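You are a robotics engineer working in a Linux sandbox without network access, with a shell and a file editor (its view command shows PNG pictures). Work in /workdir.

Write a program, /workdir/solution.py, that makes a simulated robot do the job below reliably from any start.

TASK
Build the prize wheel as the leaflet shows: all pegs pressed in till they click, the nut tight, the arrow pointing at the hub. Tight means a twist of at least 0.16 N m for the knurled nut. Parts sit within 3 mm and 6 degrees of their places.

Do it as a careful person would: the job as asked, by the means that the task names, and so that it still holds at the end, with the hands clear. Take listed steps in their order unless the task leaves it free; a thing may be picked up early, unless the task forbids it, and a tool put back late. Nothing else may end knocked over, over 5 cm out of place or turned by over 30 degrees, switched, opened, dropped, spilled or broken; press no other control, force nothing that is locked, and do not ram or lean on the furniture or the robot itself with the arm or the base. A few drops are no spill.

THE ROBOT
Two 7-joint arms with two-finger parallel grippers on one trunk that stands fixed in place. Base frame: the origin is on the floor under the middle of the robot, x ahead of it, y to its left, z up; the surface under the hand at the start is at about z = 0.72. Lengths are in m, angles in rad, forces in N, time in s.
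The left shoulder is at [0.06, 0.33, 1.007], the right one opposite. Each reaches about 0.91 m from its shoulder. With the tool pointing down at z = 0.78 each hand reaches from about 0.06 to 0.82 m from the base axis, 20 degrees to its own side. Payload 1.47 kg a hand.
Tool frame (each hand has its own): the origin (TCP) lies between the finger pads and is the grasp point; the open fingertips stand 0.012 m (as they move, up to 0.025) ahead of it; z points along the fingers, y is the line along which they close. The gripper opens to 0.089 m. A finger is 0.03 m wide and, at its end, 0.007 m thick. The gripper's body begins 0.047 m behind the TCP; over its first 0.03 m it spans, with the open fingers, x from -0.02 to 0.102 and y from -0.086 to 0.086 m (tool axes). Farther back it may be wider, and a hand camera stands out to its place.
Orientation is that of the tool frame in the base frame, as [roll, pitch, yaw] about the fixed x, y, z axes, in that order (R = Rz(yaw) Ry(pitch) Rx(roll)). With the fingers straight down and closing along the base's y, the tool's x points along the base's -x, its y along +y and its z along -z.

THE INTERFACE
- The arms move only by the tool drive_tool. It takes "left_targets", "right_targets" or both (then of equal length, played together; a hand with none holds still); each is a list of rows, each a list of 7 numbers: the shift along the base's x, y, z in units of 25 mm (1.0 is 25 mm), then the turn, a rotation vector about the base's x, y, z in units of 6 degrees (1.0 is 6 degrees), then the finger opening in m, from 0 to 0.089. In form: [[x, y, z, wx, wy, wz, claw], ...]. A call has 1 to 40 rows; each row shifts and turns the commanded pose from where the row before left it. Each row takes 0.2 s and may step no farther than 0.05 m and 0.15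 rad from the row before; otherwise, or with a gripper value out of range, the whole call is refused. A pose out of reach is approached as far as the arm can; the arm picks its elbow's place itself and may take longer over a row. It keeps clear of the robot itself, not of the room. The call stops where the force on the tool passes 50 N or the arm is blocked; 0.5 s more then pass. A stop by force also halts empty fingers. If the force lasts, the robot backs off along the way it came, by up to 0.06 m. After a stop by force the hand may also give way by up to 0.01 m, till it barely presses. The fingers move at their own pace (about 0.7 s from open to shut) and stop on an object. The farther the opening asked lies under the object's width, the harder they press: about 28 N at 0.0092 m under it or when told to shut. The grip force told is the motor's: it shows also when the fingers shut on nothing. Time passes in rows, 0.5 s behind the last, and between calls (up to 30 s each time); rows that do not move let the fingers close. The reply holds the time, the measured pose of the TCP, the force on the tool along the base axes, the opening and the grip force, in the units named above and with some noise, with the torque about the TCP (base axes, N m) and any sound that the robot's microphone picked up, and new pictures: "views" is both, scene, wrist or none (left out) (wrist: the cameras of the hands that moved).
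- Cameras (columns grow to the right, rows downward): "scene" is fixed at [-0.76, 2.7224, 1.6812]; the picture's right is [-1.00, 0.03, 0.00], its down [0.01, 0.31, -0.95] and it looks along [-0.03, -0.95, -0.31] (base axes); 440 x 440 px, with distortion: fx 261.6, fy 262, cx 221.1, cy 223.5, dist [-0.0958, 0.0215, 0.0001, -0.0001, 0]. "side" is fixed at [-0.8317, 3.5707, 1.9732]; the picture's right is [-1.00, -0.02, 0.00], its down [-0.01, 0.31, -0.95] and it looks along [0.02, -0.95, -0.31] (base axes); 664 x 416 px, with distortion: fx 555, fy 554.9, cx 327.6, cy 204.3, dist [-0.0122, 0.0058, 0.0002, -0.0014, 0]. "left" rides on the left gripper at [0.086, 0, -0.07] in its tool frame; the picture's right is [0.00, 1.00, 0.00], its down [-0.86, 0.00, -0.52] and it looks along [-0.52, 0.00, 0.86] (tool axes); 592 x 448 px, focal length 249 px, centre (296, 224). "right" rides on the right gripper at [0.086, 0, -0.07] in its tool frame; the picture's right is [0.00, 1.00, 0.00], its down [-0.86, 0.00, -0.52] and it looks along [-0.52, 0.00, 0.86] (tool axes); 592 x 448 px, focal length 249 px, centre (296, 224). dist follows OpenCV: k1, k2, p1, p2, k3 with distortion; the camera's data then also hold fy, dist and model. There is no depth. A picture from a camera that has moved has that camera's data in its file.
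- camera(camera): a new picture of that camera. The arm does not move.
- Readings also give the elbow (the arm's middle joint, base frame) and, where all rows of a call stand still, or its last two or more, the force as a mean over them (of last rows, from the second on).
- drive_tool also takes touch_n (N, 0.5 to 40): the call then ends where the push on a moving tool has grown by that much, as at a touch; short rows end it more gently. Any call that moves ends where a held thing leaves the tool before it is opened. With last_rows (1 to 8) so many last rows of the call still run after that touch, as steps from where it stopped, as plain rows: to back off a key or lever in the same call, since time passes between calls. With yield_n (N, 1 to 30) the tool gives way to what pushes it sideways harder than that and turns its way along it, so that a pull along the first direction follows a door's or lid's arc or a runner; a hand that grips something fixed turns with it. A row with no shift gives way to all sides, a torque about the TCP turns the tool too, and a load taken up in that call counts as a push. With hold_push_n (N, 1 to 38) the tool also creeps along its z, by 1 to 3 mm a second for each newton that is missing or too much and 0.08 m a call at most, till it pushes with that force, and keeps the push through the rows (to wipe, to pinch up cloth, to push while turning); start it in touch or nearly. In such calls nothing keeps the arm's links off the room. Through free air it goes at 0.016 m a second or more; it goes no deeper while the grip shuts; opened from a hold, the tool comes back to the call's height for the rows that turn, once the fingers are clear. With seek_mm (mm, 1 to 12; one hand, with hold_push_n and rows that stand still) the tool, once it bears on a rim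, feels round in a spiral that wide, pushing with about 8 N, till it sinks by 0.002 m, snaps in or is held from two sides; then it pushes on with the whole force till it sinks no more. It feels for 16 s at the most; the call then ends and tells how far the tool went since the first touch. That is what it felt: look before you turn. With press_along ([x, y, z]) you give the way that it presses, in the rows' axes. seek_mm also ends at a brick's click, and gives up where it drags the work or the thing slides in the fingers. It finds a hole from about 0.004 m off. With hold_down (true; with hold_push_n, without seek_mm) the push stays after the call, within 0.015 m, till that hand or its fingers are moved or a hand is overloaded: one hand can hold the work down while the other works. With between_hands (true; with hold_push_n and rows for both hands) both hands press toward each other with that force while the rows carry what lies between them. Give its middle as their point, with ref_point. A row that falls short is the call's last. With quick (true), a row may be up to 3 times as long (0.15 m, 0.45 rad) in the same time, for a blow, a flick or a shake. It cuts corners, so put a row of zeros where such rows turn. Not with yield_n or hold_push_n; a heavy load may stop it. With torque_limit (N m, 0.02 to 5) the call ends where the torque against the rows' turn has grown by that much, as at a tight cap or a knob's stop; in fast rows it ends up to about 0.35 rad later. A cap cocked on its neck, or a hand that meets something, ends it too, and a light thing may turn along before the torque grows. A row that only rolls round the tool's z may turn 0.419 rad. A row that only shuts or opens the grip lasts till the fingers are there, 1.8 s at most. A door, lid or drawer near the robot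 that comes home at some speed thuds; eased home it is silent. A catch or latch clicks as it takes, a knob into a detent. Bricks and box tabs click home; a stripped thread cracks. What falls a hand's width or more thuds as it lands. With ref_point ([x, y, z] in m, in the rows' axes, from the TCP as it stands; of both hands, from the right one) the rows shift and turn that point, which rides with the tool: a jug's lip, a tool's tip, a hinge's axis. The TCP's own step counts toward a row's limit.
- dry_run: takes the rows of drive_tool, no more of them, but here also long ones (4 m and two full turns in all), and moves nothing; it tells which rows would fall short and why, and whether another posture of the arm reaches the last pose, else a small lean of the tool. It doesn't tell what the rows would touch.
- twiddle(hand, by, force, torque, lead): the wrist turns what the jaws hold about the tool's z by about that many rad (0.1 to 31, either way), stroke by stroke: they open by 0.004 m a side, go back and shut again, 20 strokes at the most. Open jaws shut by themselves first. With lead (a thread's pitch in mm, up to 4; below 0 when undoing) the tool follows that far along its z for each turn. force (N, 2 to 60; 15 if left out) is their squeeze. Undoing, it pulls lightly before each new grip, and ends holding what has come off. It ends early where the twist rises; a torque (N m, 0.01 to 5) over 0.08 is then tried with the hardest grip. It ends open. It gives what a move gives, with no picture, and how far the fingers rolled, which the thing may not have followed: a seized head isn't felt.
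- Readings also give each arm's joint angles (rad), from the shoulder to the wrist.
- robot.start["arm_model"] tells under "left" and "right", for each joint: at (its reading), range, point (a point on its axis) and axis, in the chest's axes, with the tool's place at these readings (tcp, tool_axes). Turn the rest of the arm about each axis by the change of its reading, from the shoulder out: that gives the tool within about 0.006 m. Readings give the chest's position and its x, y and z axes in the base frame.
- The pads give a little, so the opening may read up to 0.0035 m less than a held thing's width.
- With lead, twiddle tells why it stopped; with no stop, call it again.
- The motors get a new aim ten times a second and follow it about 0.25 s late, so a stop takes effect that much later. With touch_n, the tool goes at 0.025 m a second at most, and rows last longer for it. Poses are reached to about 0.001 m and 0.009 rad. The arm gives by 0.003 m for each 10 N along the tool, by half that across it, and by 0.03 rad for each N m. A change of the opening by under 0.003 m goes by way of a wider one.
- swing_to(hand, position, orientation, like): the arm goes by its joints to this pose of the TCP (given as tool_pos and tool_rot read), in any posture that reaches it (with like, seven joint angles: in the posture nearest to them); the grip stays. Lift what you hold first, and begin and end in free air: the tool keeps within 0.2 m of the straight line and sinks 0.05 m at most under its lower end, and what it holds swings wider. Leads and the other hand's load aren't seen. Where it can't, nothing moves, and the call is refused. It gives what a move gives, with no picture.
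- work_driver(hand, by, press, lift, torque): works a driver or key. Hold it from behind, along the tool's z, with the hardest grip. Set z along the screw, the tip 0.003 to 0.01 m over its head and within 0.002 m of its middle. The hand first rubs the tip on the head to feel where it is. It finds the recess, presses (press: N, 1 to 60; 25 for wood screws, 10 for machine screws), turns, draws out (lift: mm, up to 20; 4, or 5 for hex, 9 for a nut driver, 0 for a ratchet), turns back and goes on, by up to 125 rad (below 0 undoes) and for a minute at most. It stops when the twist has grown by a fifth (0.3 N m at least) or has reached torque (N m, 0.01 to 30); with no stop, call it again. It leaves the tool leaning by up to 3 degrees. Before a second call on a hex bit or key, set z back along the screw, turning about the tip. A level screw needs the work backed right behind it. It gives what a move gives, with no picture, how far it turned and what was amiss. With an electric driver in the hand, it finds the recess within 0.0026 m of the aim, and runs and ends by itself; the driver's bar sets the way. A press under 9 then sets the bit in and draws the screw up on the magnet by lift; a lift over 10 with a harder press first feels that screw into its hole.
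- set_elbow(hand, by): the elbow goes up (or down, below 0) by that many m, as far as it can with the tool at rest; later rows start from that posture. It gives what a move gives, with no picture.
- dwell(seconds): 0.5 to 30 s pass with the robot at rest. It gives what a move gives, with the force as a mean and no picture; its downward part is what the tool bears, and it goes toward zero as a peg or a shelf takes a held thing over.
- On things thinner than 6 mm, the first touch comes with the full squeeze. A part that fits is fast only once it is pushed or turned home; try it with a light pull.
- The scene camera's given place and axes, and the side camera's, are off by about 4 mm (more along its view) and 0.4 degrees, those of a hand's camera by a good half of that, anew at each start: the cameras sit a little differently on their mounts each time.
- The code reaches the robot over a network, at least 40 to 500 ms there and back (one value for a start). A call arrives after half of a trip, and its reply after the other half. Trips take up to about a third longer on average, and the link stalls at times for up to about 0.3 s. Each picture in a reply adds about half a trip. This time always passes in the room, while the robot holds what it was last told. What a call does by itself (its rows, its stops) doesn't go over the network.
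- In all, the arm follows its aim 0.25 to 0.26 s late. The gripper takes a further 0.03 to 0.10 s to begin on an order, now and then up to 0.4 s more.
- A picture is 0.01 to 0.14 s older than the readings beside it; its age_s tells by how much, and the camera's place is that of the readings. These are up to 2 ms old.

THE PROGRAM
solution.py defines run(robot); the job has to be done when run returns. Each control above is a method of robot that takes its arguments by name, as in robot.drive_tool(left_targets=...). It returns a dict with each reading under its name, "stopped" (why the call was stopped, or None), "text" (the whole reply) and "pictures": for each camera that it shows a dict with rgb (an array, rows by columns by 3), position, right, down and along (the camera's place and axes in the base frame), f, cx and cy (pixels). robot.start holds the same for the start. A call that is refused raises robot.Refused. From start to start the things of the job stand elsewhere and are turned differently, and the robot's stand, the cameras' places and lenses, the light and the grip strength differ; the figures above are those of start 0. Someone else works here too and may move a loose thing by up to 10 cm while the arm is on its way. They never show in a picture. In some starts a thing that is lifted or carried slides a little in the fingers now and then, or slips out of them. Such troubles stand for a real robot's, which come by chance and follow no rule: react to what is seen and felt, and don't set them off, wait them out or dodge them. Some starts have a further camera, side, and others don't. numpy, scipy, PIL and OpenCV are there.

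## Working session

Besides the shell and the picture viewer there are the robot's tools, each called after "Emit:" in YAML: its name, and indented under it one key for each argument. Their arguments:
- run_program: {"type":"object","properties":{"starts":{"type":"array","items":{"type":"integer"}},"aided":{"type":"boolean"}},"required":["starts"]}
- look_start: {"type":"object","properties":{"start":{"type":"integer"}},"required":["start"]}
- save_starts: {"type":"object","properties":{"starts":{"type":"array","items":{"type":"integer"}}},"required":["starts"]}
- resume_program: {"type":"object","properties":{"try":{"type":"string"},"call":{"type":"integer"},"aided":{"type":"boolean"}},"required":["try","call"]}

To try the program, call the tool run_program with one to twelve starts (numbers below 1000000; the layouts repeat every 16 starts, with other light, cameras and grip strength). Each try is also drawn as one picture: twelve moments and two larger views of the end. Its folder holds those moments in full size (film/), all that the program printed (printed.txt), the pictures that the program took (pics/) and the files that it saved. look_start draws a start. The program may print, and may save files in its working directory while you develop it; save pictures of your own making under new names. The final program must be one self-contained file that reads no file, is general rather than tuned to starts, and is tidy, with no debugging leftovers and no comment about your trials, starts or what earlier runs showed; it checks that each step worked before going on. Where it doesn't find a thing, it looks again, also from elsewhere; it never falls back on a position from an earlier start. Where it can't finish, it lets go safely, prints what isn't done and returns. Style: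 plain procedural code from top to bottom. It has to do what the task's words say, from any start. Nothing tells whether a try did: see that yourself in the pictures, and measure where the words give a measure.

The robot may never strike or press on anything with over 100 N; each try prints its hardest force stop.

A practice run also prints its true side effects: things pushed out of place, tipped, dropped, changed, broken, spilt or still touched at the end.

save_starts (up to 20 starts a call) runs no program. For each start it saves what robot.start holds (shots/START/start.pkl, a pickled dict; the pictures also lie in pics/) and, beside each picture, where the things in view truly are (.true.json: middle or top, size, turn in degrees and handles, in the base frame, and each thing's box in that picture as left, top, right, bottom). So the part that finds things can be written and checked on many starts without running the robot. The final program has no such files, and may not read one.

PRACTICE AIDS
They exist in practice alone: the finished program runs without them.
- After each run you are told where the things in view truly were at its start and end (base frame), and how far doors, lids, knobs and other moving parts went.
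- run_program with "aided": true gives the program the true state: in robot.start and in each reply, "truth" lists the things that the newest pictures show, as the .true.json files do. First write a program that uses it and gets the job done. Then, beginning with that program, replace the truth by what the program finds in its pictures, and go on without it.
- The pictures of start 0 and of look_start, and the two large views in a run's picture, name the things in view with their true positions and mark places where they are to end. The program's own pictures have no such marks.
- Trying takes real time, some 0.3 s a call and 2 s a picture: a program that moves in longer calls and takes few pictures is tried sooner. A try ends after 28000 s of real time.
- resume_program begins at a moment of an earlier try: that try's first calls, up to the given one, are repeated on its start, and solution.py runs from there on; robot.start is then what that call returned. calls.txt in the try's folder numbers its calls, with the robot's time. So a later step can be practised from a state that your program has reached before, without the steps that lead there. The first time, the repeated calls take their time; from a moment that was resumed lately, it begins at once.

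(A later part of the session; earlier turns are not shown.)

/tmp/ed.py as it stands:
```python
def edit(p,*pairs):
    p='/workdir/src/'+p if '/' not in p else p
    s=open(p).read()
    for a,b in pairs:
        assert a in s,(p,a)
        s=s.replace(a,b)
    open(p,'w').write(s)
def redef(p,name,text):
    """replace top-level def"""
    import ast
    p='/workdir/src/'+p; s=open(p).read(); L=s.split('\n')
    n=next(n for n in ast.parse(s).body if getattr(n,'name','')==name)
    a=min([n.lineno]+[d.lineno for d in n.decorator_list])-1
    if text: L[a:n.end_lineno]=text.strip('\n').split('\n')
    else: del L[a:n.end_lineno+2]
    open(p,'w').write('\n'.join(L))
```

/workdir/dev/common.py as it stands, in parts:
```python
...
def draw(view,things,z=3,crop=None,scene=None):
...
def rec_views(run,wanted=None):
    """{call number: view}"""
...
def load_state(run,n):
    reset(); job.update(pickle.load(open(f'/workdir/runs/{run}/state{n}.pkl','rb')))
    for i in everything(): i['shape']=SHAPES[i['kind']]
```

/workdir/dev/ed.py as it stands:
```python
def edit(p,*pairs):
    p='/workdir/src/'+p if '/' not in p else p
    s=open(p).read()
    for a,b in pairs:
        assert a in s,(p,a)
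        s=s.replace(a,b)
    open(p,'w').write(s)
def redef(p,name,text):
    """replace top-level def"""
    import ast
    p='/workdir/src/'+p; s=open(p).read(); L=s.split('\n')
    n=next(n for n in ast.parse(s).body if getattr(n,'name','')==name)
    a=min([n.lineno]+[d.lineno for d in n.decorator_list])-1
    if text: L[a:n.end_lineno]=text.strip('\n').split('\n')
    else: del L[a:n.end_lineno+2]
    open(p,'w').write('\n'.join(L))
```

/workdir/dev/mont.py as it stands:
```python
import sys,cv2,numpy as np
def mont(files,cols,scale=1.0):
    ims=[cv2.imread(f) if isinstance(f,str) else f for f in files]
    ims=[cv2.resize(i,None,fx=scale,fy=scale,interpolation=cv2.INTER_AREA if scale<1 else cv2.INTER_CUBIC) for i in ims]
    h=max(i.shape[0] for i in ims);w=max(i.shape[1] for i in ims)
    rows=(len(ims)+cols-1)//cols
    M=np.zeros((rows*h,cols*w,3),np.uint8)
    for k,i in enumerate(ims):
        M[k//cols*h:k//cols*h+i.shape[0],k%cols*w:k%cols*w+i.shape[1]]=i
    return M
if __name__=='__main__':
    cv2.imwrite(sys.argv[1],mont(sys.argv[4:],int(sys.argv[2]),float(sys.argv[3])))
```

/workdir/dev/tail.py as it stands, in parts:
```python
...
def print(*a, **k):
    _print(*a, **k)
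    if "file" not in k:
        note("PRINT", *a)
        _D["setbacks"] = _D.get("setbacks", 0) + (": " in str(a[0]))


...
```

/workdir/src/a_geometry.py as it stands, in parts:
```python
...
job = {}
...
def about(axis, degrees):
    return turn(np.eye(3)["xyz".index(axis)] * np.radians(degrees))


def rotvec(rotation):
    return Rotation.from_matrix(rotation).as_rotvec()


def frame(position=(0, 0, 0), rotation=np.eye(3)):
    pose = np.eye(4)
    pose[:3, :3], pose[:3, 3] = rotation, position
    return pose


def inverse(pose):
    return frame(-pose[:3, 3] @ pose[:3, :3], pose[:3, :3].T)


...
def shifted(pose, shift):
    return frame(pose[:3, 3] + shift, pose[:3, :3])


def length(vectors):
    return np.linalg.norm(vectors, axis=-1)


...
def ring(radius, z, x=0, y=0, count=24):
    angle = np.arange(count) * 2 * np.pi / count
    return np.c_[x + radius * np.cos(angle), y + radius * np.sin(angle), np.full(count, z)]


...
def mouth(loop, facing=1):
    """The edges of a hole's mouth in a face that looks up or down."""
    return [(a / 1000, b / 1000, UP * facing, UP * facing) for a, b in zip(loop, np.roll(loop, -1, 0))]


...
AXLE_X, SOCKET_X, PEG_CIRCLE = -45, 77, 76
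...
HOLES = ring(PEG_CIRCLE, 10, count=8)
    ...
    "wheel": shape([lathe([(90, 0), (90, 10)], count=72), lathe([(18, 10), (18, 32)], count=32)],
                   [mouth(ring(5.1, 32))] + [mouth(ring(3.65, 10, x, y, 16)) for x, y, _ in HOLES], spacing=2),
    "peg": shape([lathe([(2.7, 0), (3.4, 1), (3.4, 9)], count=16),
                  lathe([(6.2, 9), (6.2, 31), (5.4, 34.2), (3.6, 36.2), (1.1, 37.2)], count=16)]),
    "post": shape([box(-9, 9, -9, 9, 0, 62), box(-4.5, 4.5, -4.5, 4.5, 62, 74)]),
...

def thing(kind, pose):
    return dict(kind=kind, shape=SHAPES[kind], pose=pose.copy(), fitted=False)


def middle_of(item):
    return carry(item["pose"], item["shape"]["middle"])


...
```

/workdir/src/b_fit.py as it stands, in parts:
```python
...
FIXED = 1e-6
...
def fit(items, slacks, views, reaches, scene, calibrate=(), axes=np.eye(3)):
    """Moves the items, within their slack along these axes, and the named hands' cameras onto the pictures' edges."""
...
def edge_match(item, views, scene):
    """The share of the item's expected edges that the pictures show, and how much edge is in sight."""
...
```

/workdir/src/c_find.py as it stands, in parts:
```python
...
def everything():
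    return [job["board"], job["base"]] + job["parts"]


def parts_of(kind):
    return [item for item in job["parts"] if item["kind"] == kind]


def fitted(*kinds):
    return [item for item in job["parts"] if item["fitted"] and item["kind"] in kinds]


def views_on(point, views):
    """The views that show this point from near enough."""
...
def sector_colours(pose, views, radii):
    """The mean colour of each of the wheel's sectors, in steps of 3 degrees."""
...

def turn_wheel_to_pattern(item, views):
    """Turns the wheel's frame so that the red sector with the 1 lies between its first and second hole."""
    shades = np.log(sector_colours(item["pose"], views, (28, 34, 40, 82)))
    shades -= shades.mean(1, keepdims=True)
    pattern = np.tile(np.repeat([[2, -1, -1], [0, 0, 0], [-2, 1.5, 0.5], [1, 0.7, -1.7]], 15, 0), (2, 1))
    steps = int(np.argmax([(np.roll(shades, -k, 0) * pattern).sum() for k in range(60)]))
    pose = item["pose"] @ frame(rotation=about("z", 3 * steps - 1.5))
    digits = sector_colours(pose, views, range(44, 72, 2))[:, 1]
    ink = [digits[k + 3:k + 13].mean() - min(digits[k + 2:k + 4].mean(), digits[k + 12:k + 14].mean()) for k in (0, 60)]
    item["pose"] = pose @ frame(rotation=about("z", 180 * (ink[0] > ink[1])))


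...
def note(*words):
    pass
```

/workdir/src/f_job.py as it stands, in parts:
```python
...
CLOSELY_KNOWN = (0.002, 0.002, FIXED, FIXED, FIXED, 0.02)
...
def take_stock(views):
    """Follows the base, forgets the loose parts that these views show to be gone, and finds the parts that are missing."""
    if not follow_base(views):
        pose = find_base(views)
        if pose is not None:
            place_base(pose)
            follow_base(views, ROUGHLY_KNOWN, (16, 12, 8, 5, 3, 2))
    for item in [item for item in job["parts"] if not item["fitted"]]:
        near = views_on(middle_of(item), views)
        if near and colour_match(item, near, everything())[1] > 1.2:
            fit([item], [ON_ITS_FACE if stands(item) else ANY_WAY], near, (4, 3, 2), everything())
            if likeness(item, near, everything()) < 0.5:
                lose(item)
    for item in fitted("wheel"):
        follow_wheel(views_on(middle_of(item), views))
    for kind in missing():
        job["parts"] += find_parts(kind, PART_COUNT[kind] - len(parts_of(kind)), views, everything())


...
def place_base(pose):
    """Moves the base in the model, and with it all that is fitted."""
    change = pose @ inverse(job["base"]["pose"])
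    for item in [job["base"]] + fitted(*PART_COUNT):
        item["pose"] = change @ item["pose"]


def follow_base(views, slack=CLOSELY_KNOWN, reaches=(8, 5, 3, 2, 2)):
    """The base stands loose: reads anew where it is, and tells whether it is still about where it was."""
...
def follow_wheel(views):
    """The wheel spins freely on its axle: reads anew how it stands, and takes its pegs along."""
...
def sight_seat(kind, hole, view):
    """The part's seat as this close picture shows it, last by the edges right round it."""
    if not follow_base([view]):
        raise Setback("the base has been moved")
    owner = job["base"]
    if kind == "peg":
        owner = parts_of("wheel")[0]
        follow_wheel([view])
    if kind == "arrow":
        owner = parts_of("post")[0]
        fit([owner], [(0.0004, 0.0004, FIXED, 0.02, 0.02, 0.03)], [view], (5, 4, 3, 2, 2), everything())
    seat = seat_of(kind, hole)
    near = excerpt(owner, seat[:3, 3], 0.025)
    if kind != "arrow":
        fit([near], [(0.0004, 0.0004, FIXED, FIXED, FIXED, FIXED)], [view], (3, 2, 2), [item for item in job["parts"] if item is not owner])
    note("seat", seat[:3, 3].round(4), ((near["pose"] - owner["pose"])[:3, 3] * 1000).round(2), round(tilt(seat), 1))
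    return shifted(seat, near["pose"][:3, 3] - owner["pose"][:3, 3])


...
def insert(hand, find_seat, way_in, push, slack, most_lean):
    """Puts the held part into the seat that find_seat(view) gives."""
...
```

```bash
cd /workdir; cat > dev/brief.sh <<'EOF'
#!/bin/bash
# brief.sh run [from-call] [to-call]
awk -v a=${2:-0} -v b=${3:-99999} '/^  #/{n=substr($1,2)+0} n>=a && n<=b' /workdir/runs/$1/log.txt | grep -v '^seed\|^base\|^stock' | cut -c1-${W:-170}
EOF
chmod +x dev/brief.sh; for s in 1 3 6 9; do echo "--- $s"; grep '^peck\|^seek\|^PRINT\|^fitted\|^gone\|^=====' runs/012_start$s/log.txt | sed 's/=====/\n=/; s/ cpu.*//; s/PRINT//; s/ depth//; s/  */ /g; s/\[ /[/g; s/ \]/]/g' | tr '\n' '|' | sed 's/||/\n/g' | cut -c1-420; echo; done
```

```text
--- 1
|= bush call 21|peck 0 5.5 [0.2 -0.4] [0. 0.5 -0.5]|fitted bush 0.76 [-0.4 0.1 -0.2] [0.7 -0.4 0.2]| bush fitted
= wheel call 63|peck 0 1.1 [-1.6 0.1] [0.5 1.1 0.8]|seek 47.8 [0.2 -0.3] [0.3 -0.1 1.1]|fitted wheel 0.56 [0.4 -0.1 -0.6] [0.1 0. 0.9]| wheel fitted
= nut call 81|peck 0 1.8 [0.1 0.7] [-0.4 0.6 -1.]|seek 8.0 [-0.1 4.3] [0.8 0.3 1.3]|fitted nut 0.54 [-0.2 -0. -1.] [0.3 -0.2 -0.1]| nut fitted
= peg call 146|gone peg [0.603 -0.094 0.751] 0.15| peg: a peg has been moved
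= peg call 156|peck 0 1.0 [-0.5 -0.2] [-0.3 -0.2 -0.1]|seek 1.8 [-0.3 -3.3] [2.3 -2.3 5.1]|peck 0 1.3 [-0.7 1.5] [-1.2 -0.2 1.6]|peck 1 1.2 [-0.1 -1.7] [-0.5 -1. 0.9]|peck 2 1.2 [-0.4 1.4] [-0.2 -1.1 2.1]|peck 0 0.9 [-0.1 -1.] [0. 1.6 2.1]|seek 1.4 [-0.6 -5.2] [0. 0. 6.7]|peck 0 1.2 [-0.4 -1.5] [0.4 -0.8 1.5]|peck 1 1.2 [-1.4 -0.6] [0. -0.8 1.3]|peck 2 1.0 [0.6 0.7] [0.3 -0.3 1.]|peck 0 3.5 [-0.6 -0.5] [-0.8 -0.6 0.7
= peg call 220|peck 0 3.5 [0.7 -0.9] [-0.3 0. 2.5]|fitted peg 0.92 [-0.5 -0.5 -0.5] [0.4 -0.4 0.6]| peg fitted
= peg call 245|peck 0 3.9 [0.5 -0.1] [-0.1 0.7 0.5]|fitted peg 0.94 [-0.8 -0.2 0.6] [0.4 -0.1 0.5]| peg fitted
= peg call 272|peck 0 1.3 [-2.2 -0.4] [-0.4 0.3 -0.3]|seek 8.8 [-0.3 0.] [-0.9 1.4 5.2]|fitted peg 0.84 [-0.2 -0.1 0.7] [0.2 0.5 -0.3]| peg fitted
= peg call 294|peck 0 1.4 [0.4 0.3] [-0.5 0.9 -0.3]|seek 1.8 [-2.6 -1.] [-3.2 1.7 6.]|peck 0 1.4 [-0.9 0.2] [-0.2 0.1 1.9]|peck 1 1.4 [-0.3 0.5] [-0.4 0.2 2.]|peck 2 1.6 [0.4 -0.7] [-0.6 -0.8 0.5]|peck 0 1.7 [0.6 0.4] [-0.2 1.3 0.7]|seek 2.0 [3.2 0.7] [0.5 -0.4 7.]|peck 0 1.8 [-1.2 -0.7] [-0.8 -0.9 0.2]|peck 1 1.8 [-1.1 0.2] [-0.1 0.2 0.5]|peck 2 1.8 [1.3 0.4] [-1.1 -0.2 -0.6]|peck 0 1.8 [-0.7 -0.3] [0.7 0.3 1.]|seek
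= peg call 365|peck 0 3.0 [-0.3 0.5] [1.6 1.2 0.5]|fitted peg 0.92 [-0.2 0.1 2.3] [0.8 -0.1 -0.1]| peg fitted
= peg call 392|peck 0 3.3 [0.2 0.] [1.1 1.1 0.7]|fitted peg 0.78 [-0.4 -0.9 0.3] [0.5 -0.2 0.6]| peg fitted
= peg call 415|peck 0 -4.8 [-1.6 -1.3] [-1. 0.5 -4.7]|seek 3.0 [0.9 6.2] [-1.6 0.7 -2.9]|fitted peg 0.33 [-0.2 -0.1 2.8] [0.1 -0.1 0.1]| peg fitted
= peg call 434| peg: no way to grasp the peg| debug stop|

--- 3
|= bush call 21|peck 0 7.2 [1.9 0.3] [0.2 1. -0.3]|fitted bush 0.66 [-0.2 -0.4 -0.5] [1. -0. 0.1]| bush fitted
= wheel call 67|peck 0 6.3 [-0.6 0.6] [-0.5 0.4 1.2]|fitted wheel 0.58 [-0.2 0.4 0.] [-0.2 0.3 0.3]| wheel fitted
= nut call 104|peck 0 0.9 [-0.4 -0.5] [-1.8 0. 1.]|seek 5.6 [0.6 0.5] [-0.8 0.3 1.]|fitted nut 0.64 [0.2 -0.3 -0.9] [0.6 0.1 1.2]| nut fitted
= peg call 172|peck 0 2.2 [0.7 -0.3] [-0.7 -2.6 0.9]|seek 9.9 [-2.6 -0.1] [0.5 -3. 1.]|fitted peg 0.7 [0.8 -0.4 -0.9] [0.3 0.6 1.]| peg fitted
= peg call 188|peck 0 1.4 [-0.1 1.5] [-0.5 1.5 0.5]|seek 6.6 [1. 8.] [0.2 -0.2 0.9]|fitted peg 0.62 [0.5 -0.5 4.4] [0. 0.1 -0.9]|fitted peg 0.31 [-0.1 -0.7 -0.1] [0.2 -0.2 -0.2]| peg fitted
= peg call 222|peck 0 2.0 [1.1 0.4] [1.2 -2.1 1.7]|seek 9.0 [-1.1 -1.4] [1.5 -0.6 1.1]|fitted peg 0.65 [-0.2 1. -0.1] [-0.6 -0.1 -0.7]| peg fitted
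= peg call 238|gone post [0.49 -0.239 0.769] 0.12| peg: a post has been moved
= peg call 251|peck 0 1.1 [-0.5 -1.] [-0.5 0.4 2.]|seek 1.8 [-2.8 -2.6] [-1.5 -0.8 6.2]|peck 0 1.5 [0.8 -1.1] [0. -0.4 -0.8]|peck 1 1.7 [0.4 0.] [0.3 0.6 0.1]|peck 2 1.6 [-0.1 0.] [0.9 0.1 -0.4]|peck 0 1.3 [0.2 0.2] [-0.6 -0.5 1.]|seek 1.7 [-3.9 -1.3] [-1.1 0. 5.5]|peck 0 1.1 [-0.7 0.1] [-0.5 -1.2 1.5]|peck 1 1.3 [-0.5 -0.] [-1. -0.1 2.]|peck 2 1.2 [0.2 0.8] [-0.4 -1.2 1.4]|peck 0 1.3 [-1.2 0.8] [0.5 -1.2 0.3]|seek 1
= peg call 324|peck 0 3.1 [-0.5 0.2] [1.9 1.3 0.4]|fitted peg 0.79 [-0. -0. -0.5] [0. -0.1 -0.]| peg fitted
= peg call 348|peck 0 1.3 [0.9 -0.5] [-0.2 0.2 1.]|seek 8.8 [-0.2 -4.3] [-0.2 -0.1 1.8]|fitted peg 0.79 [0.1 0.4 6.2] [0.2 0.6 0.7]|fitted peg 0.24 [0.3 0.6 0.6] [-0.1 0.1 0.3]| peg: the peg isn't in its seat| debug stop|

--- 6
|= bush call 21|peck 0 5.0 [0.5 1.7] [0. 1.2 0.]|fitted bush 0.73 [0.1 -0.4 -0.5] [0.8 -0.3 0.1]| bush fitted
= wheel call 67|peck 0 8.4 [-0.2 -1.3] [-0.3 -0.1 -0.2]|peck 0 4.8 [-1. -0.8] [-0.4 -1.4 0.]|peck 0 5.8 [-0.8 -0.1] [0.1 1.3 -0.4]|fitted wheel 0.63 [-0.3 -0.2 0.1] [0.1 -0. 2.3]| wheel fitted
= nut call 107|gone peg [0.658 -0.267 0.751] 0.13| nut: a peg has been moved
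= nut call 118|peck 0 0.6 [-0.9 -0.8] [-0.4 1. 0.7]|peck 1 0.5 [-0.7 -0.] [-0.7 1.7 0.7]|peck 2 0.7 [0.2 -0.] [0.1 2.6 1.1]|peck 0 1.4 [-1.2 0.7] [0.6 0.3 0.5]|seek 6.9 [2.4 -0.5] [-0.4 -0.7 1.2]|fitted nut 0.48 [-0.7 0.8 0.] [0.1 -1.1 0.1]| nut fitted
= peg call 196|peck 0 2.0 [-0.2 0.8] [0.9 -0.2 0.7]|peck 1 2.2 [0.4 -0.2] [0.2 -0.9 2.6]|peck 2 2.3 [0.5 -0.8] [-0.7 -0.6 1.5]|fitted peg 0.47 [-0.2 0.1 2.7] [0.1 -0.1 0.3]| peg fitted
= peg call 233|gone peg [0.586 -0.186 0.751] 0.14| peg: a peg has been moved
= peg call 244|peck 0 1.7 [1.5 -1.] [-1.2 -0.2 1.]|peck 1 1.6 [0.9 0.6] [-0.7 -0.5 1.5]|peck 2 1.3 [0.9 -0.6] [-1.2 -0.8 1.]|peck 0 1.5 [0.7 0.3] [-1.1 -0.7 0.]|seek 2.3 [-1. -1.2] [-1.6 1.7 5.6]|fitted peg 0.09 [-0. -0. -0.9] [0. -0. 0.]|fitted peg 0.08 [-0.1 -0.1 0.5] [0.2 -0.1 0.1]| peg: the peg isn't in its seat| debug stop|

--- 9
|= bush call 21|peck 0 5.6 [-0.9 -0.6] [-0.7 -0.1 0.4]|fitted bush 0.73 [-0.3 -0.3 -0.9] [0.8 -0.4 0.3]| bush fitted
= wheel call 66|peck 0 6.8 [0.3 0.5] [-0.2 1.6 0.3]|fitted wheel 0.61 [0.2 -0.3 -0.3] [0.1 0. 0.5]| wheel fitted
= nut call 82|peck 0 0.3 [-1.3 -0.6] [-0.2 -1.1 0.8]|seek 5.7 [1.9 -0.2] [1.6 -0.4 0.9]|fitted nut 0.61 [-0. -0.2 -1.3] [0.4 -0.5 -0.5]| nut fitted
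= peg call 144|peck 0 3.5 [1.9 -0.5] [-0.5 0.2 0.8]|fitted peg 0.22 [-0.5 0.4 1.8] [-0.1 -0.1 -0.3]|fitted peg 0.57 [-1.3 0.4 0.4] [-0.3 -0.3 -0.9]| peg fitted
= peg call 177|peck 0 1.8 [-1.5 1.2] [1.2 0.3 1.]|seek 9.6 [-1.5 -0.6] [0.6 0.6 5.9]|fitted peg 0.91 [-0.2 -0.1 -1.2] [0.1 -0.2 -0.6]| peg fitted
= peg call 197|peck 0 1.0 [-0.1 -0.1] [-1.7 1.2 0.9]|seek 6.2 [1.4 7.5] [-0.3 1.1 0.2]|fitted peg 0.1 [-0. -0. -1.8] [0.1 0.1 -0.1]|fitted peg 0.42 [-0.1 -0.5 -1.6] [0.1 -0.2 0.2]| peg fitted
= peg call 230|peck 0 3.4 [0.9 -0.6] [0.9 -0.7 -0.2]|fitted peg 0.92 [-0. 0.4 1.2] [0. -0.3 0.7]| peg fitted
= peg call 256|peck 0 1.8 [-0.7 0.1] [-2.5 2.2 0.2]|seek 9.3 [-1. -0.9] [0.3 1.2 -0.5]|fitted peg 0.72 [0.1 0.5 -1.5] [-0.4 0.1 0.1]| peg fitted
= peg call 273|peck 0 1.8 [0.3 -0.1] [1.5 -0.5 2.2]|seek 10.0 [-0.4 -0.2] [0.1 -0.6 1.8]|fitted peg 0.91 [0. 0.3 -0.1] [0. 0.1 0.8]| peg fitted
= peg call 289|peck 0 1.6 [0.2 -0.2] [0.1 0.7 1.2]|seek 2.1 [3.2 -0.] [1.2 -0.2 5.6]|peck 0 1.6 [-1.5 -0.5] [0.2 -0.8 1.3]|peck 1 1.6 [0.6 -0.1] [-0.9 -0.4 1.3]|peck 2 1.6 [-0.7 0.8] [-0.9 -0.5 1.]|peck 0 1.7 [0. -0.7] [0.2 0.1 2.]|seek 2.3 [0.3 -2.] [-2.9 -1.2 6.8]|fitted peg 0.07 [0.1 0. -4.8] [-0. 0.2 -0.]|fitted peg 0.07 [-0.1 -0. -0.6] [0.1 -0.2 -0.1]| peg: the peg isn't in its seat
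= peg call 357|peck 0 1.4 [0.7 -0.9] [-0.7 -0.4 0.2]|seek 2.1 [0.2 -4.5] [-1.4 0.3 6.]|peck 0 0.2 [-1.2 0.3] [0.9 0. -0.4]|peck 1 0.5 [0.2 -0.7] [1. 0.9 1.3]|peck 2 0.4 [-0.7 1.2] [0.6 0.8 1.1]|peck 0 0.4 [-0.2 -0.7] [0.8 -0.3 0.4]|seek 6.1 [-3.6 -0.6] [-0.1 -0.4 1.4]|fitted peg 0.18 [-0.1 0.1 2.3] [-0.1 -0. 0.1]|fitted peg 0.23 [-0.2 0. -0.1] [0.1 -0.1 -0.3]| peg: the peg isn't in its seat| 09, in height_map|
```

```bash
cd /workdir && W=210 dev/brief.sh 012_start1 294 325 | sed 's/drive //; s/  */ /g'; dev/brief.sh 012_start1 325 345 | grep -v '^  #'| sed 's/  */ /g'
```

```text
 #294 camera l pic 37
fitted peg 0.84 [-0.2 -0.1 0.7] [ 0.2 0.5 -0.3]
PRINT peg fitted
===== peg call 294 cpu 28
plan peg left cost 0.16 to seat 0 lean 0 pitch 0
 #295 566.4 l 8 {'quick': True} [ 0.4429 -0.0895 0.8184] [-180. 0. 12.8] F [-0.9, 0.0, 0.0] g 0.025 0.1 
 #296 camera l pic 38
hover peg 0.84 [ 0.34 -0.82 0. ]
 #297 568.1 l 1 [ 0.4429 -0.0904 0.8024] [179.9 0. 12.8] F [-0.1, 0.5, 0.6] g 0.025 0.1 
 #298 570.5 l 8 {'touch_n': 4} [ 0.4413 -0.0886 0.7719] [-180. 0.1 13.3] F [-0.7, 0.1, 0.0] g 0.025 0.0 
 #299 571.7 l 1 [ 0.4421 -0.0904 0.7707] [179.8 -0.4 12.7] F [0.5, -0.4, -0.2] g 0.025 0.0 
 #300 573.0 l 1 [ 0.4421 -0.0902 0.7707] [179.9 -0.4 12.8] F [1.0, -0.2, -0.1] g 0.0128 26.0 
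gripped peg 0.0128 26.0 [ 0.2 0.2 19.7]
 #301 575.8 l 9 [0.4907 0.0351 0.8257] [-180. -0.1 13.6] F [-0.2, -0.1, 0.0] g 0.0128 25.7 
 #302 camera l pic 39
 truth: HELD peg [0.491 0.035 0.806] T0 y-75.0 err[-0.1 0.1 -0.4]
in hand peg 0.72 [ 0.42 -0.11 0.23] [0. 0. 0.]
in hand peg 0.78 [ 0.68 -0.14 0.28] [ 0.1 0.3 -0. ]
wheel [0.5659 0.035 0.764 ] -90.6 0.51
seat [0.4899 0.0359 0.765 ] [-0.13 0.03 0. ] 0.1
 #303 577.7 l 1 [0.4898 0.0354 0.8223] [179.8 -0.6 14.1] F [-0.2, -0.3, 0.7] g 0.0128 25.8 
 #304 578.8 l 1 [0.4887 0.0354 0.814 ] [179.9 -0.6 14.1] F [0.6, 0.6, -0.4] g 0.0128 26.3 
 #305 580.3 l 3 [0.4887 0.0354 0.8159] [179.9 -0.6 14.1] F [0.3, -0.3, 0.9] g 0.0128 25.6 
 #306 582.7 l 9 {'touch_n': 2.5} [0.4887 0.0353 0.8115] [179.9 -0.6 14.1] F [-0.2, 0.6, 0.6] g 0.0128 25.8 {'stopped': "stopped in row 8 (left hand): the force on the tool changed by as much as was ask
peck 0 depth 1.4 [0.4 0.3] [-0.5 0.9 -0.3]
 #307 600.2 l 3 {'hold_push_n': 6, 'seek_mm': 3, 'press_along': [0, 0, -1]} [0.4917 0.0366 0.8111] [179.7 -0.6 14. ] F [-2.9, 1.4, 6.9] g 0.0128 26.3 {'the left tool went since the first touch': [0.002
seek depth 1.8 [-2.6 -1. ] [-3.2 1.7 6. ]
 #308 601.2 l 1 [0.4917 0.0371 0.8114] [179.6 -0.7 14. ] F [0.7, -1.2, 3.7] g 0.0128 26.1 
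 #309 602.4 l 1 [0.4915 0.0373 0.8111] [179.7 -0.7 14. ] F [1.6, 0.1, 2.7] g 0.0128 26.2 
 #310 604.0 l 4 {'touch_n': 12} [0.4918 0.0369 0.8262] [179.8 -0.6 14.5] F [0.3, -0.7, -0.2] g 0.0128 25.5 
 #311 camera l pic 40
 truth: bush [0.565 0.035 0.758] T0 y49.0 err[ 2. -1.1 0. ]; HELD peg [0.492 0.037 0.806] T0 y-74.0 err[ 0.5 0.1 -0.1]; peg [ 0.615 -0.022 0.784] T2 y-98.0 err[ 4. 2.9 -0.4]; peg [ 0.56 -0.041 0.78
in hand peg 0.74 [-0.22 0.16 -0.11] [-0. -0.1 -0. ]
in hand peg 0.76 [-0.22 0.2 -0.54] [-0.1 -1. 0. ]
wheel [0.5666 0.0349 0.764 ] -88.5 0.46
seat [0.4907 0.0329 0.765 ] [ 0. -0.03 0. ] 0.2
 #312 606.0 l 1 [0.49 0.0326 0.8211] [179.9 -0.2 16. ] F [-0.5, -0.1, 0.1] g 0.0128 26.5 
 #313 607.1 l 1 [0.489 0.0337 0.8148] [179.9 -0.1 16. ] F [-0.2, 0.4, -0.1] g 0.0128 26.1 
 #314 608.5 l 3 [0.4898 0.0326 0.8146] [179.8 -0.6 16.5] F [0.4, 0.4, -1.1] g 0.0128 26.0 
 #315 610.6 l 8 {'touch_n': 2.5} [0.491 0.0326 0.8114] [179.8 -0.6 16.5] F [0.2, 0.5, 0.8] g 0.0128 25.7 {'stopped': "stopped in row 6 (left hand): the force on the tool changed by as much as was aske
peck 0 depth 1.4 [-0.9 0.2] [-0.2 0.1 1.9]
 #316 612.1 l 3 [0.4907 0.0327 0.817 ] [179.8 -0.6 16.5] F [0.3, 0.2, -0.2] g 0.0128 25.6 
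 #317 614.7 l 11 {'touch_n': 2.5} [0.4904 0.0323 0.8114] [179.8 -0.6 16.5] F [0.0, 0.6, 0.9] g 0.0128 25.7 {'stopped': "stopped in row 8 (left hand): the force on the tool changed by as much as was ask
peck 1 depth 1.4 [-0.3 0.5] [-0.4 0.2 2. ]
 #318 616.2 l 3 [0.4893 0.0339 0.8171] [179.8 -0.6 16.5] F [0.0, -0.4, -0.3] g 0.0128 25.5 
 #319 618.6 l 11 {'touch_n': 2.5} [0.4897 0.0335 0.8112] [179.8 -0.6 16.5] F [-0.2, -0.4, -0.6] g 0.0128 25.2 {'stopped': "stopped in row 8 (left hand): the force on the tool changed by as much as was 
peck 2 depth 1.6 [ 0.4 -0.7] [-0.6 -0.8 0.5]
 #320 620.2 l 3 [0.4897 0.0334 0.8168] [179.8 -0.6 16.5] F [0.0, 0.7, 0.3] g 0.0128 25.9 
 #321 621.7 l 3 {'touch_n': 12} [0.4901 0.0322 0.8278] [179.8 -0.6 16.5] F [-0.5, -0.5, -0.3] g 0.0128 26.1 
 #322 camera l pic 41
 truth: bush [0.565 0.035 0.758] T0 y49.0 err[ 2.2 -2.7 -0. ]; HELD peg [0.49 0.032 0.808] T0 y-72.0 err[ 0.7 0.2 -0.4]; peg [ 0.615 -0.022 0.784] T2 y-98.0 err[ 6.7 4.7 -0.4]; peg [ 0.559 -0.041 0.78
in hand peg 0.75 [-0.03 -0.01 0.01] [-0. -0.1 0. ]
in hand peg 0.75 [ 0.01 0.03 -0.33] [-0.1 -0.9 -0. ]
wheel [0.5665 0.035 0.764 ] -88.8 0.45
seat [0.4905 0.0334 0.765 ] [ 0.06 -0.04 -0. ] 0.3
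 #323 623.6 l 1 [0.4907 0.0342 0.8212] [179.7 -0.6 16. ] F [-0.2, 0.1, -0.5] g 0.0128 26.3 
 #324 624.7 l 1 [0.49 0.0338 0.8154] [179.8 -0.6 16. ] F [0.1, -0.7, 0.3] g 0.0128 26.1 
 #325 626.2 l 3 [0.4898 0.0335 0.8143] [179.8 -0.6 16. ] F [0.2, -0.4, -0.3] g 0.0128 25.7 
peck 0 depth 1.7 [0.6 0.4] [-0.2 1.3 0.7]
seek depth 2.0 [3.2 0.7] [ 0.5 -0.4 7. ]
 truth: bush [0.565 0.035 0.758] T0 y49.0 err[ 2. -2.7 -0. ]; HELD peg [0.485 0.033 0.807] T0 y-72.0 err[ 0.4 -0.1 -0.2]; peg [ 0.613 -0.024 0.784] T1 y-99.0 err[ 
in hand peg 0.68 [ 0.21 -0.21 0.15] [-0. -0.1 -0. ]
in hand peg 0.73 [ 0.17 -0.21 0.02] [-0.1 -0.9 -0. ]
wheel [0.5664 0.0349 0.764 ] -90.3 0.47
seat [0.4904 0.0353 0.765 ] [ 0.04 -0.09 -0. ] 0.5
peck 0 depth 1.8 [-1.2 -0.7] [-0.8 -0.9 0.2]
peck 1 depth 1.8 [-1.1 0.2] [-0.1 0.2 0.5]
peck 2 depth 1.8 [1.3 0.4] [-1.1 -0.2 -0.6]
 truth: bush [0.565 0.035 0.758] T0 y49.0 err[ 1.8 -2.7 -0. ]; HELD peg [0.489 0.035 0.807] T0 y-74.0 err[ 0.8 0.4 -0.3]; peg [ 0.613 -0.024 0.784] T1 y-100.0 err[
in hand peg 0.71 [-0.17 0.32 -0.08] [-0. -0. -0.]
in hand peg 0.73 [-0.12 0.35 -0.43] [-0.1 -0.6 -0. ]
wheel [0.5664 0.0349 0.764 ] -90.7 0.46
seat [0.4904 0.0358 0.765 ] [ 0.03 0.03 -0. ] 0.8
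```

```bash
cd /workdir && cat > /tmp/a.py <<'EOF'
import sys; sys.path.insert(0,'/workdir/dev')
from common import *
import common
common.note=lambda *a: print('   ',*a)
load_state('012_start1',294)
V=rec_views('012_start1',(302,311))
ims=[]
for n,v in V.items():
    print(n,[(t['name'][-5:],t['centre'],t['tilt'],t['yaw']) for t in v['truth'] if t['name'] in('prize wheel base','numbered wheel')])
    follow_base([v]); follow_wheel([v])
    ims.append(draw(v,[job['base']]+fitted('wheel','peg','nut'),2,scene=everything())[:800])
cv2.imwrite('/workdir/dev/m1.png',mont(ims,1))
EOF
python /tmp/a.py
```

```text
302 [('wheel', [0.565, 0.035, 0.78], 0, -91.0), (' base', [0.588, 0.035, 0.771], 0, -89.0)]
    base 0.64 19 [0.6121 0.0345 0.732 ] 0.6
    wheel [0.5659 0.035  0.764 ] -90.6 0.51
311 [('wheel', [0.566, 0.035, 0.78], 0, -94.0), (' base', [0.588, 0.036, 0.771], 0, -89.0)]
    base 0.57 20 [0.6122 0.0329 0.732 ] 0.5
    wheel [0.5666 0.0349 0.764 ] -88.5 0.46
```

View /workdir/dev/m1.png

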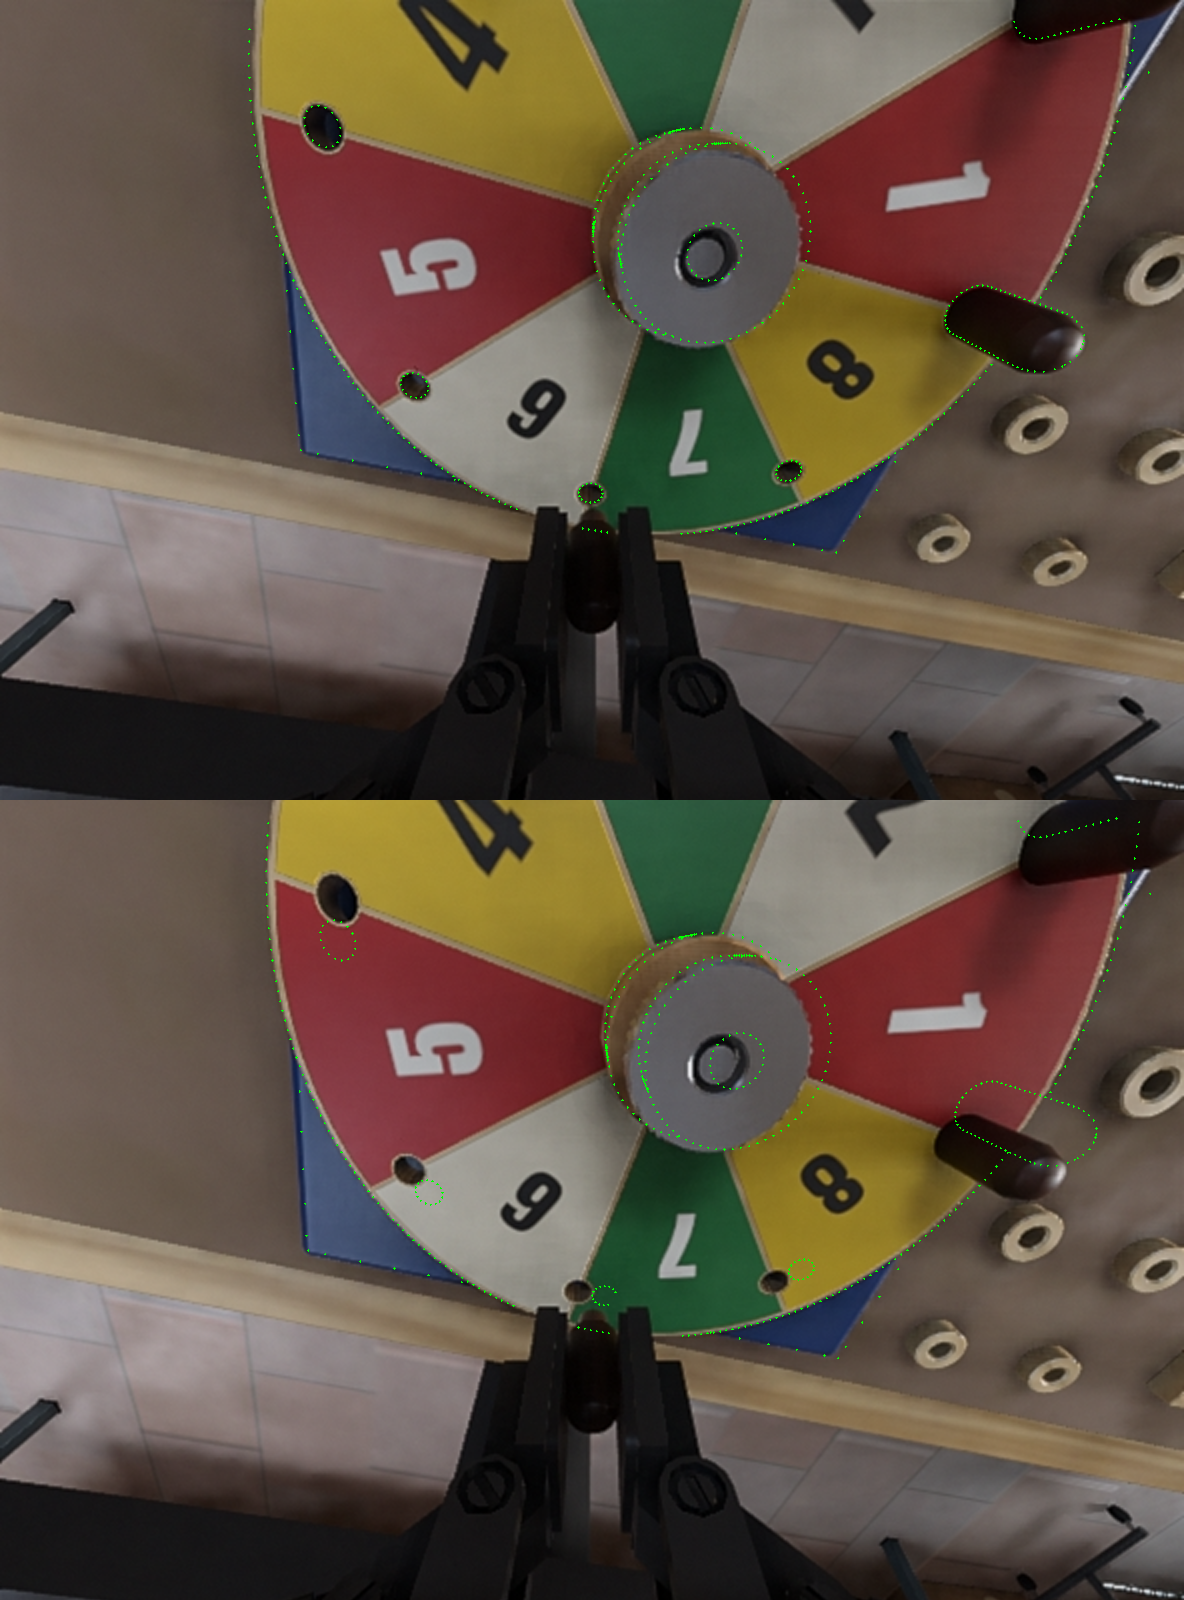

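```bash
cd /workdir/dev && python - <<'EOF'
from ed import *
edit('a_geometry.py',('''for x, y, _ in HOLES], spacing=2),''','''for x, y, _ in HOLES]
                   + [mouth(np.array([inner, outer]))[:1] for inner, outer in zip(ring(22, 10, count=8), ring(66, 10, count=8))],
                   spacing=2),'''))
redef('c_find.py','turn_wheel_to_pattern','''
def turn_wheel_to_pattern(item, views, trusted=0):
    """Turns the wheel's frame so that the red sector with the 1 lies between its first and second hole.

    The colours repeat after half a turn, so the digit is read unless they agree within the trusted number of degrees.
    """
    shades = np.log(sector_colours(item["pose"], views, (28, 34, 40, 82)))
    shades -= shades.mean(1, keepdims=True)
    pattern = np.tile(np.repeat([[2, -1, -1], [0, 0, 0], [-2, 1.5, 0.5], [1, 0.7, -1.7]], 15, 0), (2, 1))
    spin = 3 * max(range(-30, 30), key=lambda steps: (np.roll(shades, -steps, 0) * pattern).sum()) - 1.5
    item["pose"] = item["pose"] @ frame(rotation=about("z", spin))
    if abs(spin) > trusted:
        digits = sector_colours(item["pose"], views, range(44, 72, 2))[:, 1]
        ink = [digits[k + 3:k + 13].mean() - min(digits[k + 2:k + 4].mean(), digits[k + 12:k + 14].mean()) for k in (0, 60)]
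        item["pose"] = item["pose"] @ frame(rotation=about("z", 180 * (ink[0] > ink[1])))
''')
f='f_job.py'
redef(f,'follow_wheel','')
redef(f,'follow_base','''
def follow_wheel(wheel, views, slack, reaches):
    """Reads anew where the fitted wheel is and how far it has spun, and takes its pegs and the base along."""
    seen, others = dict(wheel), [item for item in everything() if item["kind"] not in ("wheel", "peg")]
    turn_wheel_to_pattern(seen, views, 60)
    fit([seen], [(*slack[:5], 0.1)], views, reaches, others)
    score, amount = edge_match(seen, views, others)
    note("wheel", round(score, 2), round(amount), seen["pose"][:3, 3].round(4), np.degrees(rotvec(seen["pose"][:3, :3])[2]).round(1))
    if score > 0.3 and amount > 100:
        place_base(shifted(job["base"]["pose"], seen["pose"][:3, 3] - wheel["pose"][:3, 3]))
        for item in fitted("peg") + [wheel]:
            item["pose"] = seen["pose"] @ inverse(wheel["pose"]) @ item["pose"]
    return score > 0.3 or amount < 100


def follow_base(views, slack=CLOSELY_KNOWN, reaches=(8, 5, 3, 2, 2)):
    """The base stands loose: reads anew where it is, and tells whether it is still about where it was."""
    for wheel in fitted("wheel"):
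        if not follow_wheel(wheel, views, slack, reaches):
            return False
        slack = (FIXED,) * 5 + (slack[5],)
    base, others = dict(job["base"]), [job["board"]] + job["parts"]
    fit([base], [slack], views, reaches, others)
    score, amount = edge_match(base, views, others)
    note("base", round(score, 2), round(amount), base["pose"][:3, 3].round(4), np.degrees(rotvec(base["pose"][:3, :3])[2]).round(1))
    if score > 0.3 and amount > 30:
        wheel_poses = [item["pose"] for item in fitted("wheel", "peg")]
        place_base(base["pose"])
        for item, pose in zip(fitted("wheel", "peg"), wheel_poses):
            item["pose"] = pose
    return score > 0.3 or amount < 40 or bool(fitted("wheel"))
''')
edit(f,('''    for item in fitted("wheel"):
        follow_wheel(views_on(middle_of(item), views))
''',''),('''    owner = job["base"]
    if kind == "peg":
        owner = parts_of("wheel")[0]
        follow_wheel([view])
    if kind == "arrow":
        owner = parts_of("post")[0]
''','''    owner = job["base"] if kind not in ("peg", "arrow") else parts_of("wheel" if kind == "peg" else "post")[0]
    if kind == "arrow":
'''),('seat[:3, 3], 0.025)','seat[:3, 3], 0.025 if kind == "post" else 0.008)'))
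edit('a_geometry.py',('''def thing(kind''','''SHAPES["base"].update(middle=np.array([AXLE_X / 1000, 0, 0.04]), radius=0.185)


def thing(kind'''))
edit('a_geometry.py',('}\n\n\nSHAPES["base"]','}\nSHAPES["base"]'))
EOF
cat > /tmp/a.py <<'EOF'
import sys,os,re; sys.path.insert(0,'/workdir/dev')
from common import *
import common
for s in (1,3,6,9):
    run=f'012_start{s}'; ns=sorted(int(re.findall(r'state(\d+)',f)[0]) for f in glob.glob(f'/workdir/runs/{run}/state*.pkl'))
    V=rec_views(run,range(ns[2],999)); out=[]
    load_state(run,ns[2]); base=job['base']['pose']; wp=fitted('wheel')[0]['pose']
    for n,v in V.items():
        load_state(run,max(k for k in ns if k<=n)); job['parts']=[i for i in job['parts'] if i['kind']!='peg']; job['base']['pose']=base; fitted('wheel')[0]['pose']=wp; job['held']=None
        T={t['name']:t for t in v['truth']}; L=[]; common.note=lambda *a: L.append(a)
        ok=follow_base([v]); w=fitted('wheel')[0]; base,wp=job['base']['pose'],w['pose']
        if 'numbered wheel' in T and L[0][2]>100:
            t=T['numbered wheel']; b=T.get('prize wheel base',{'yaw':0})
            out.append(f"{n}:{L[0][1]:.2f}/{L[0][2]} {(wp[0,3]-t['centre'][0])*1000:.1f},{(wp[1,3]-t['centre'][1])*1000:.1f} y{np.degrees(rotvec(wp[:3,:3])[2])-t['yaw']:.1f} b{np.degrees(rotvec(base[:3,:3])[2])-b['yaw']-90:.1f}")
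            out[-1]=(out[-1],abs(np.degrees(rotvec(wp[:3,:3])[2])-t['yaw']),length(wp[:2,3]-t['centre'][:2]),L[0][1],abs(np.degrees(rotvec(base[:3,:3])[2])-b['yaw']-90)*(b['yaw']!=0))
    print(s,len(out),'min score',min(o[3] for o in out),[o[0] for o in out if o[1]>0.8 or o[2]>0.0014 or o[4]>1.2])
EOF
python /tmp/a.py
```

```text
Traceback (most recent call last):
  File "/tmp/a.py", line 6, in <module>
    V=rec_views(run,range(ns[2],999)); out=[]
  File "/workdir/dev/common.py", line 54, in rec_views
    V[n]=dict(make_view(P,h,frame(last[h+'_tool_pos'],Rotation.from_euler('xyz',last[h+'_tool_rot']).as_matrix()),last[h+'_finger_gap']),rgb=P['rgb'],truth=r.get('truth'),name=n)
              ~~~~~~~~~^^^^^^^^^^^^^^^^^^^^^^^^^^^^^^^^^^^^^^^^^^^^^^^^^^^^^^^^^^^^^^^^^^^^^^^^^^^^^^^^^^^^^^^^^^^^^^^^^^^^^^^^^^^^^^^^^
  File "/workdir/src/b_fit.py", line 46, in make_view
    pixels = project(view, camera_of(view), carry(tool, body["corners"]))[0]
                           ~~~~~~~~~^^^^^^
  File "/workdir/src/b_fit.py", line 18, in camera_of
    error = job["mount"][view["hand"]]
            ~~~^^^^^^^^^
KeyError: 'mount'
```

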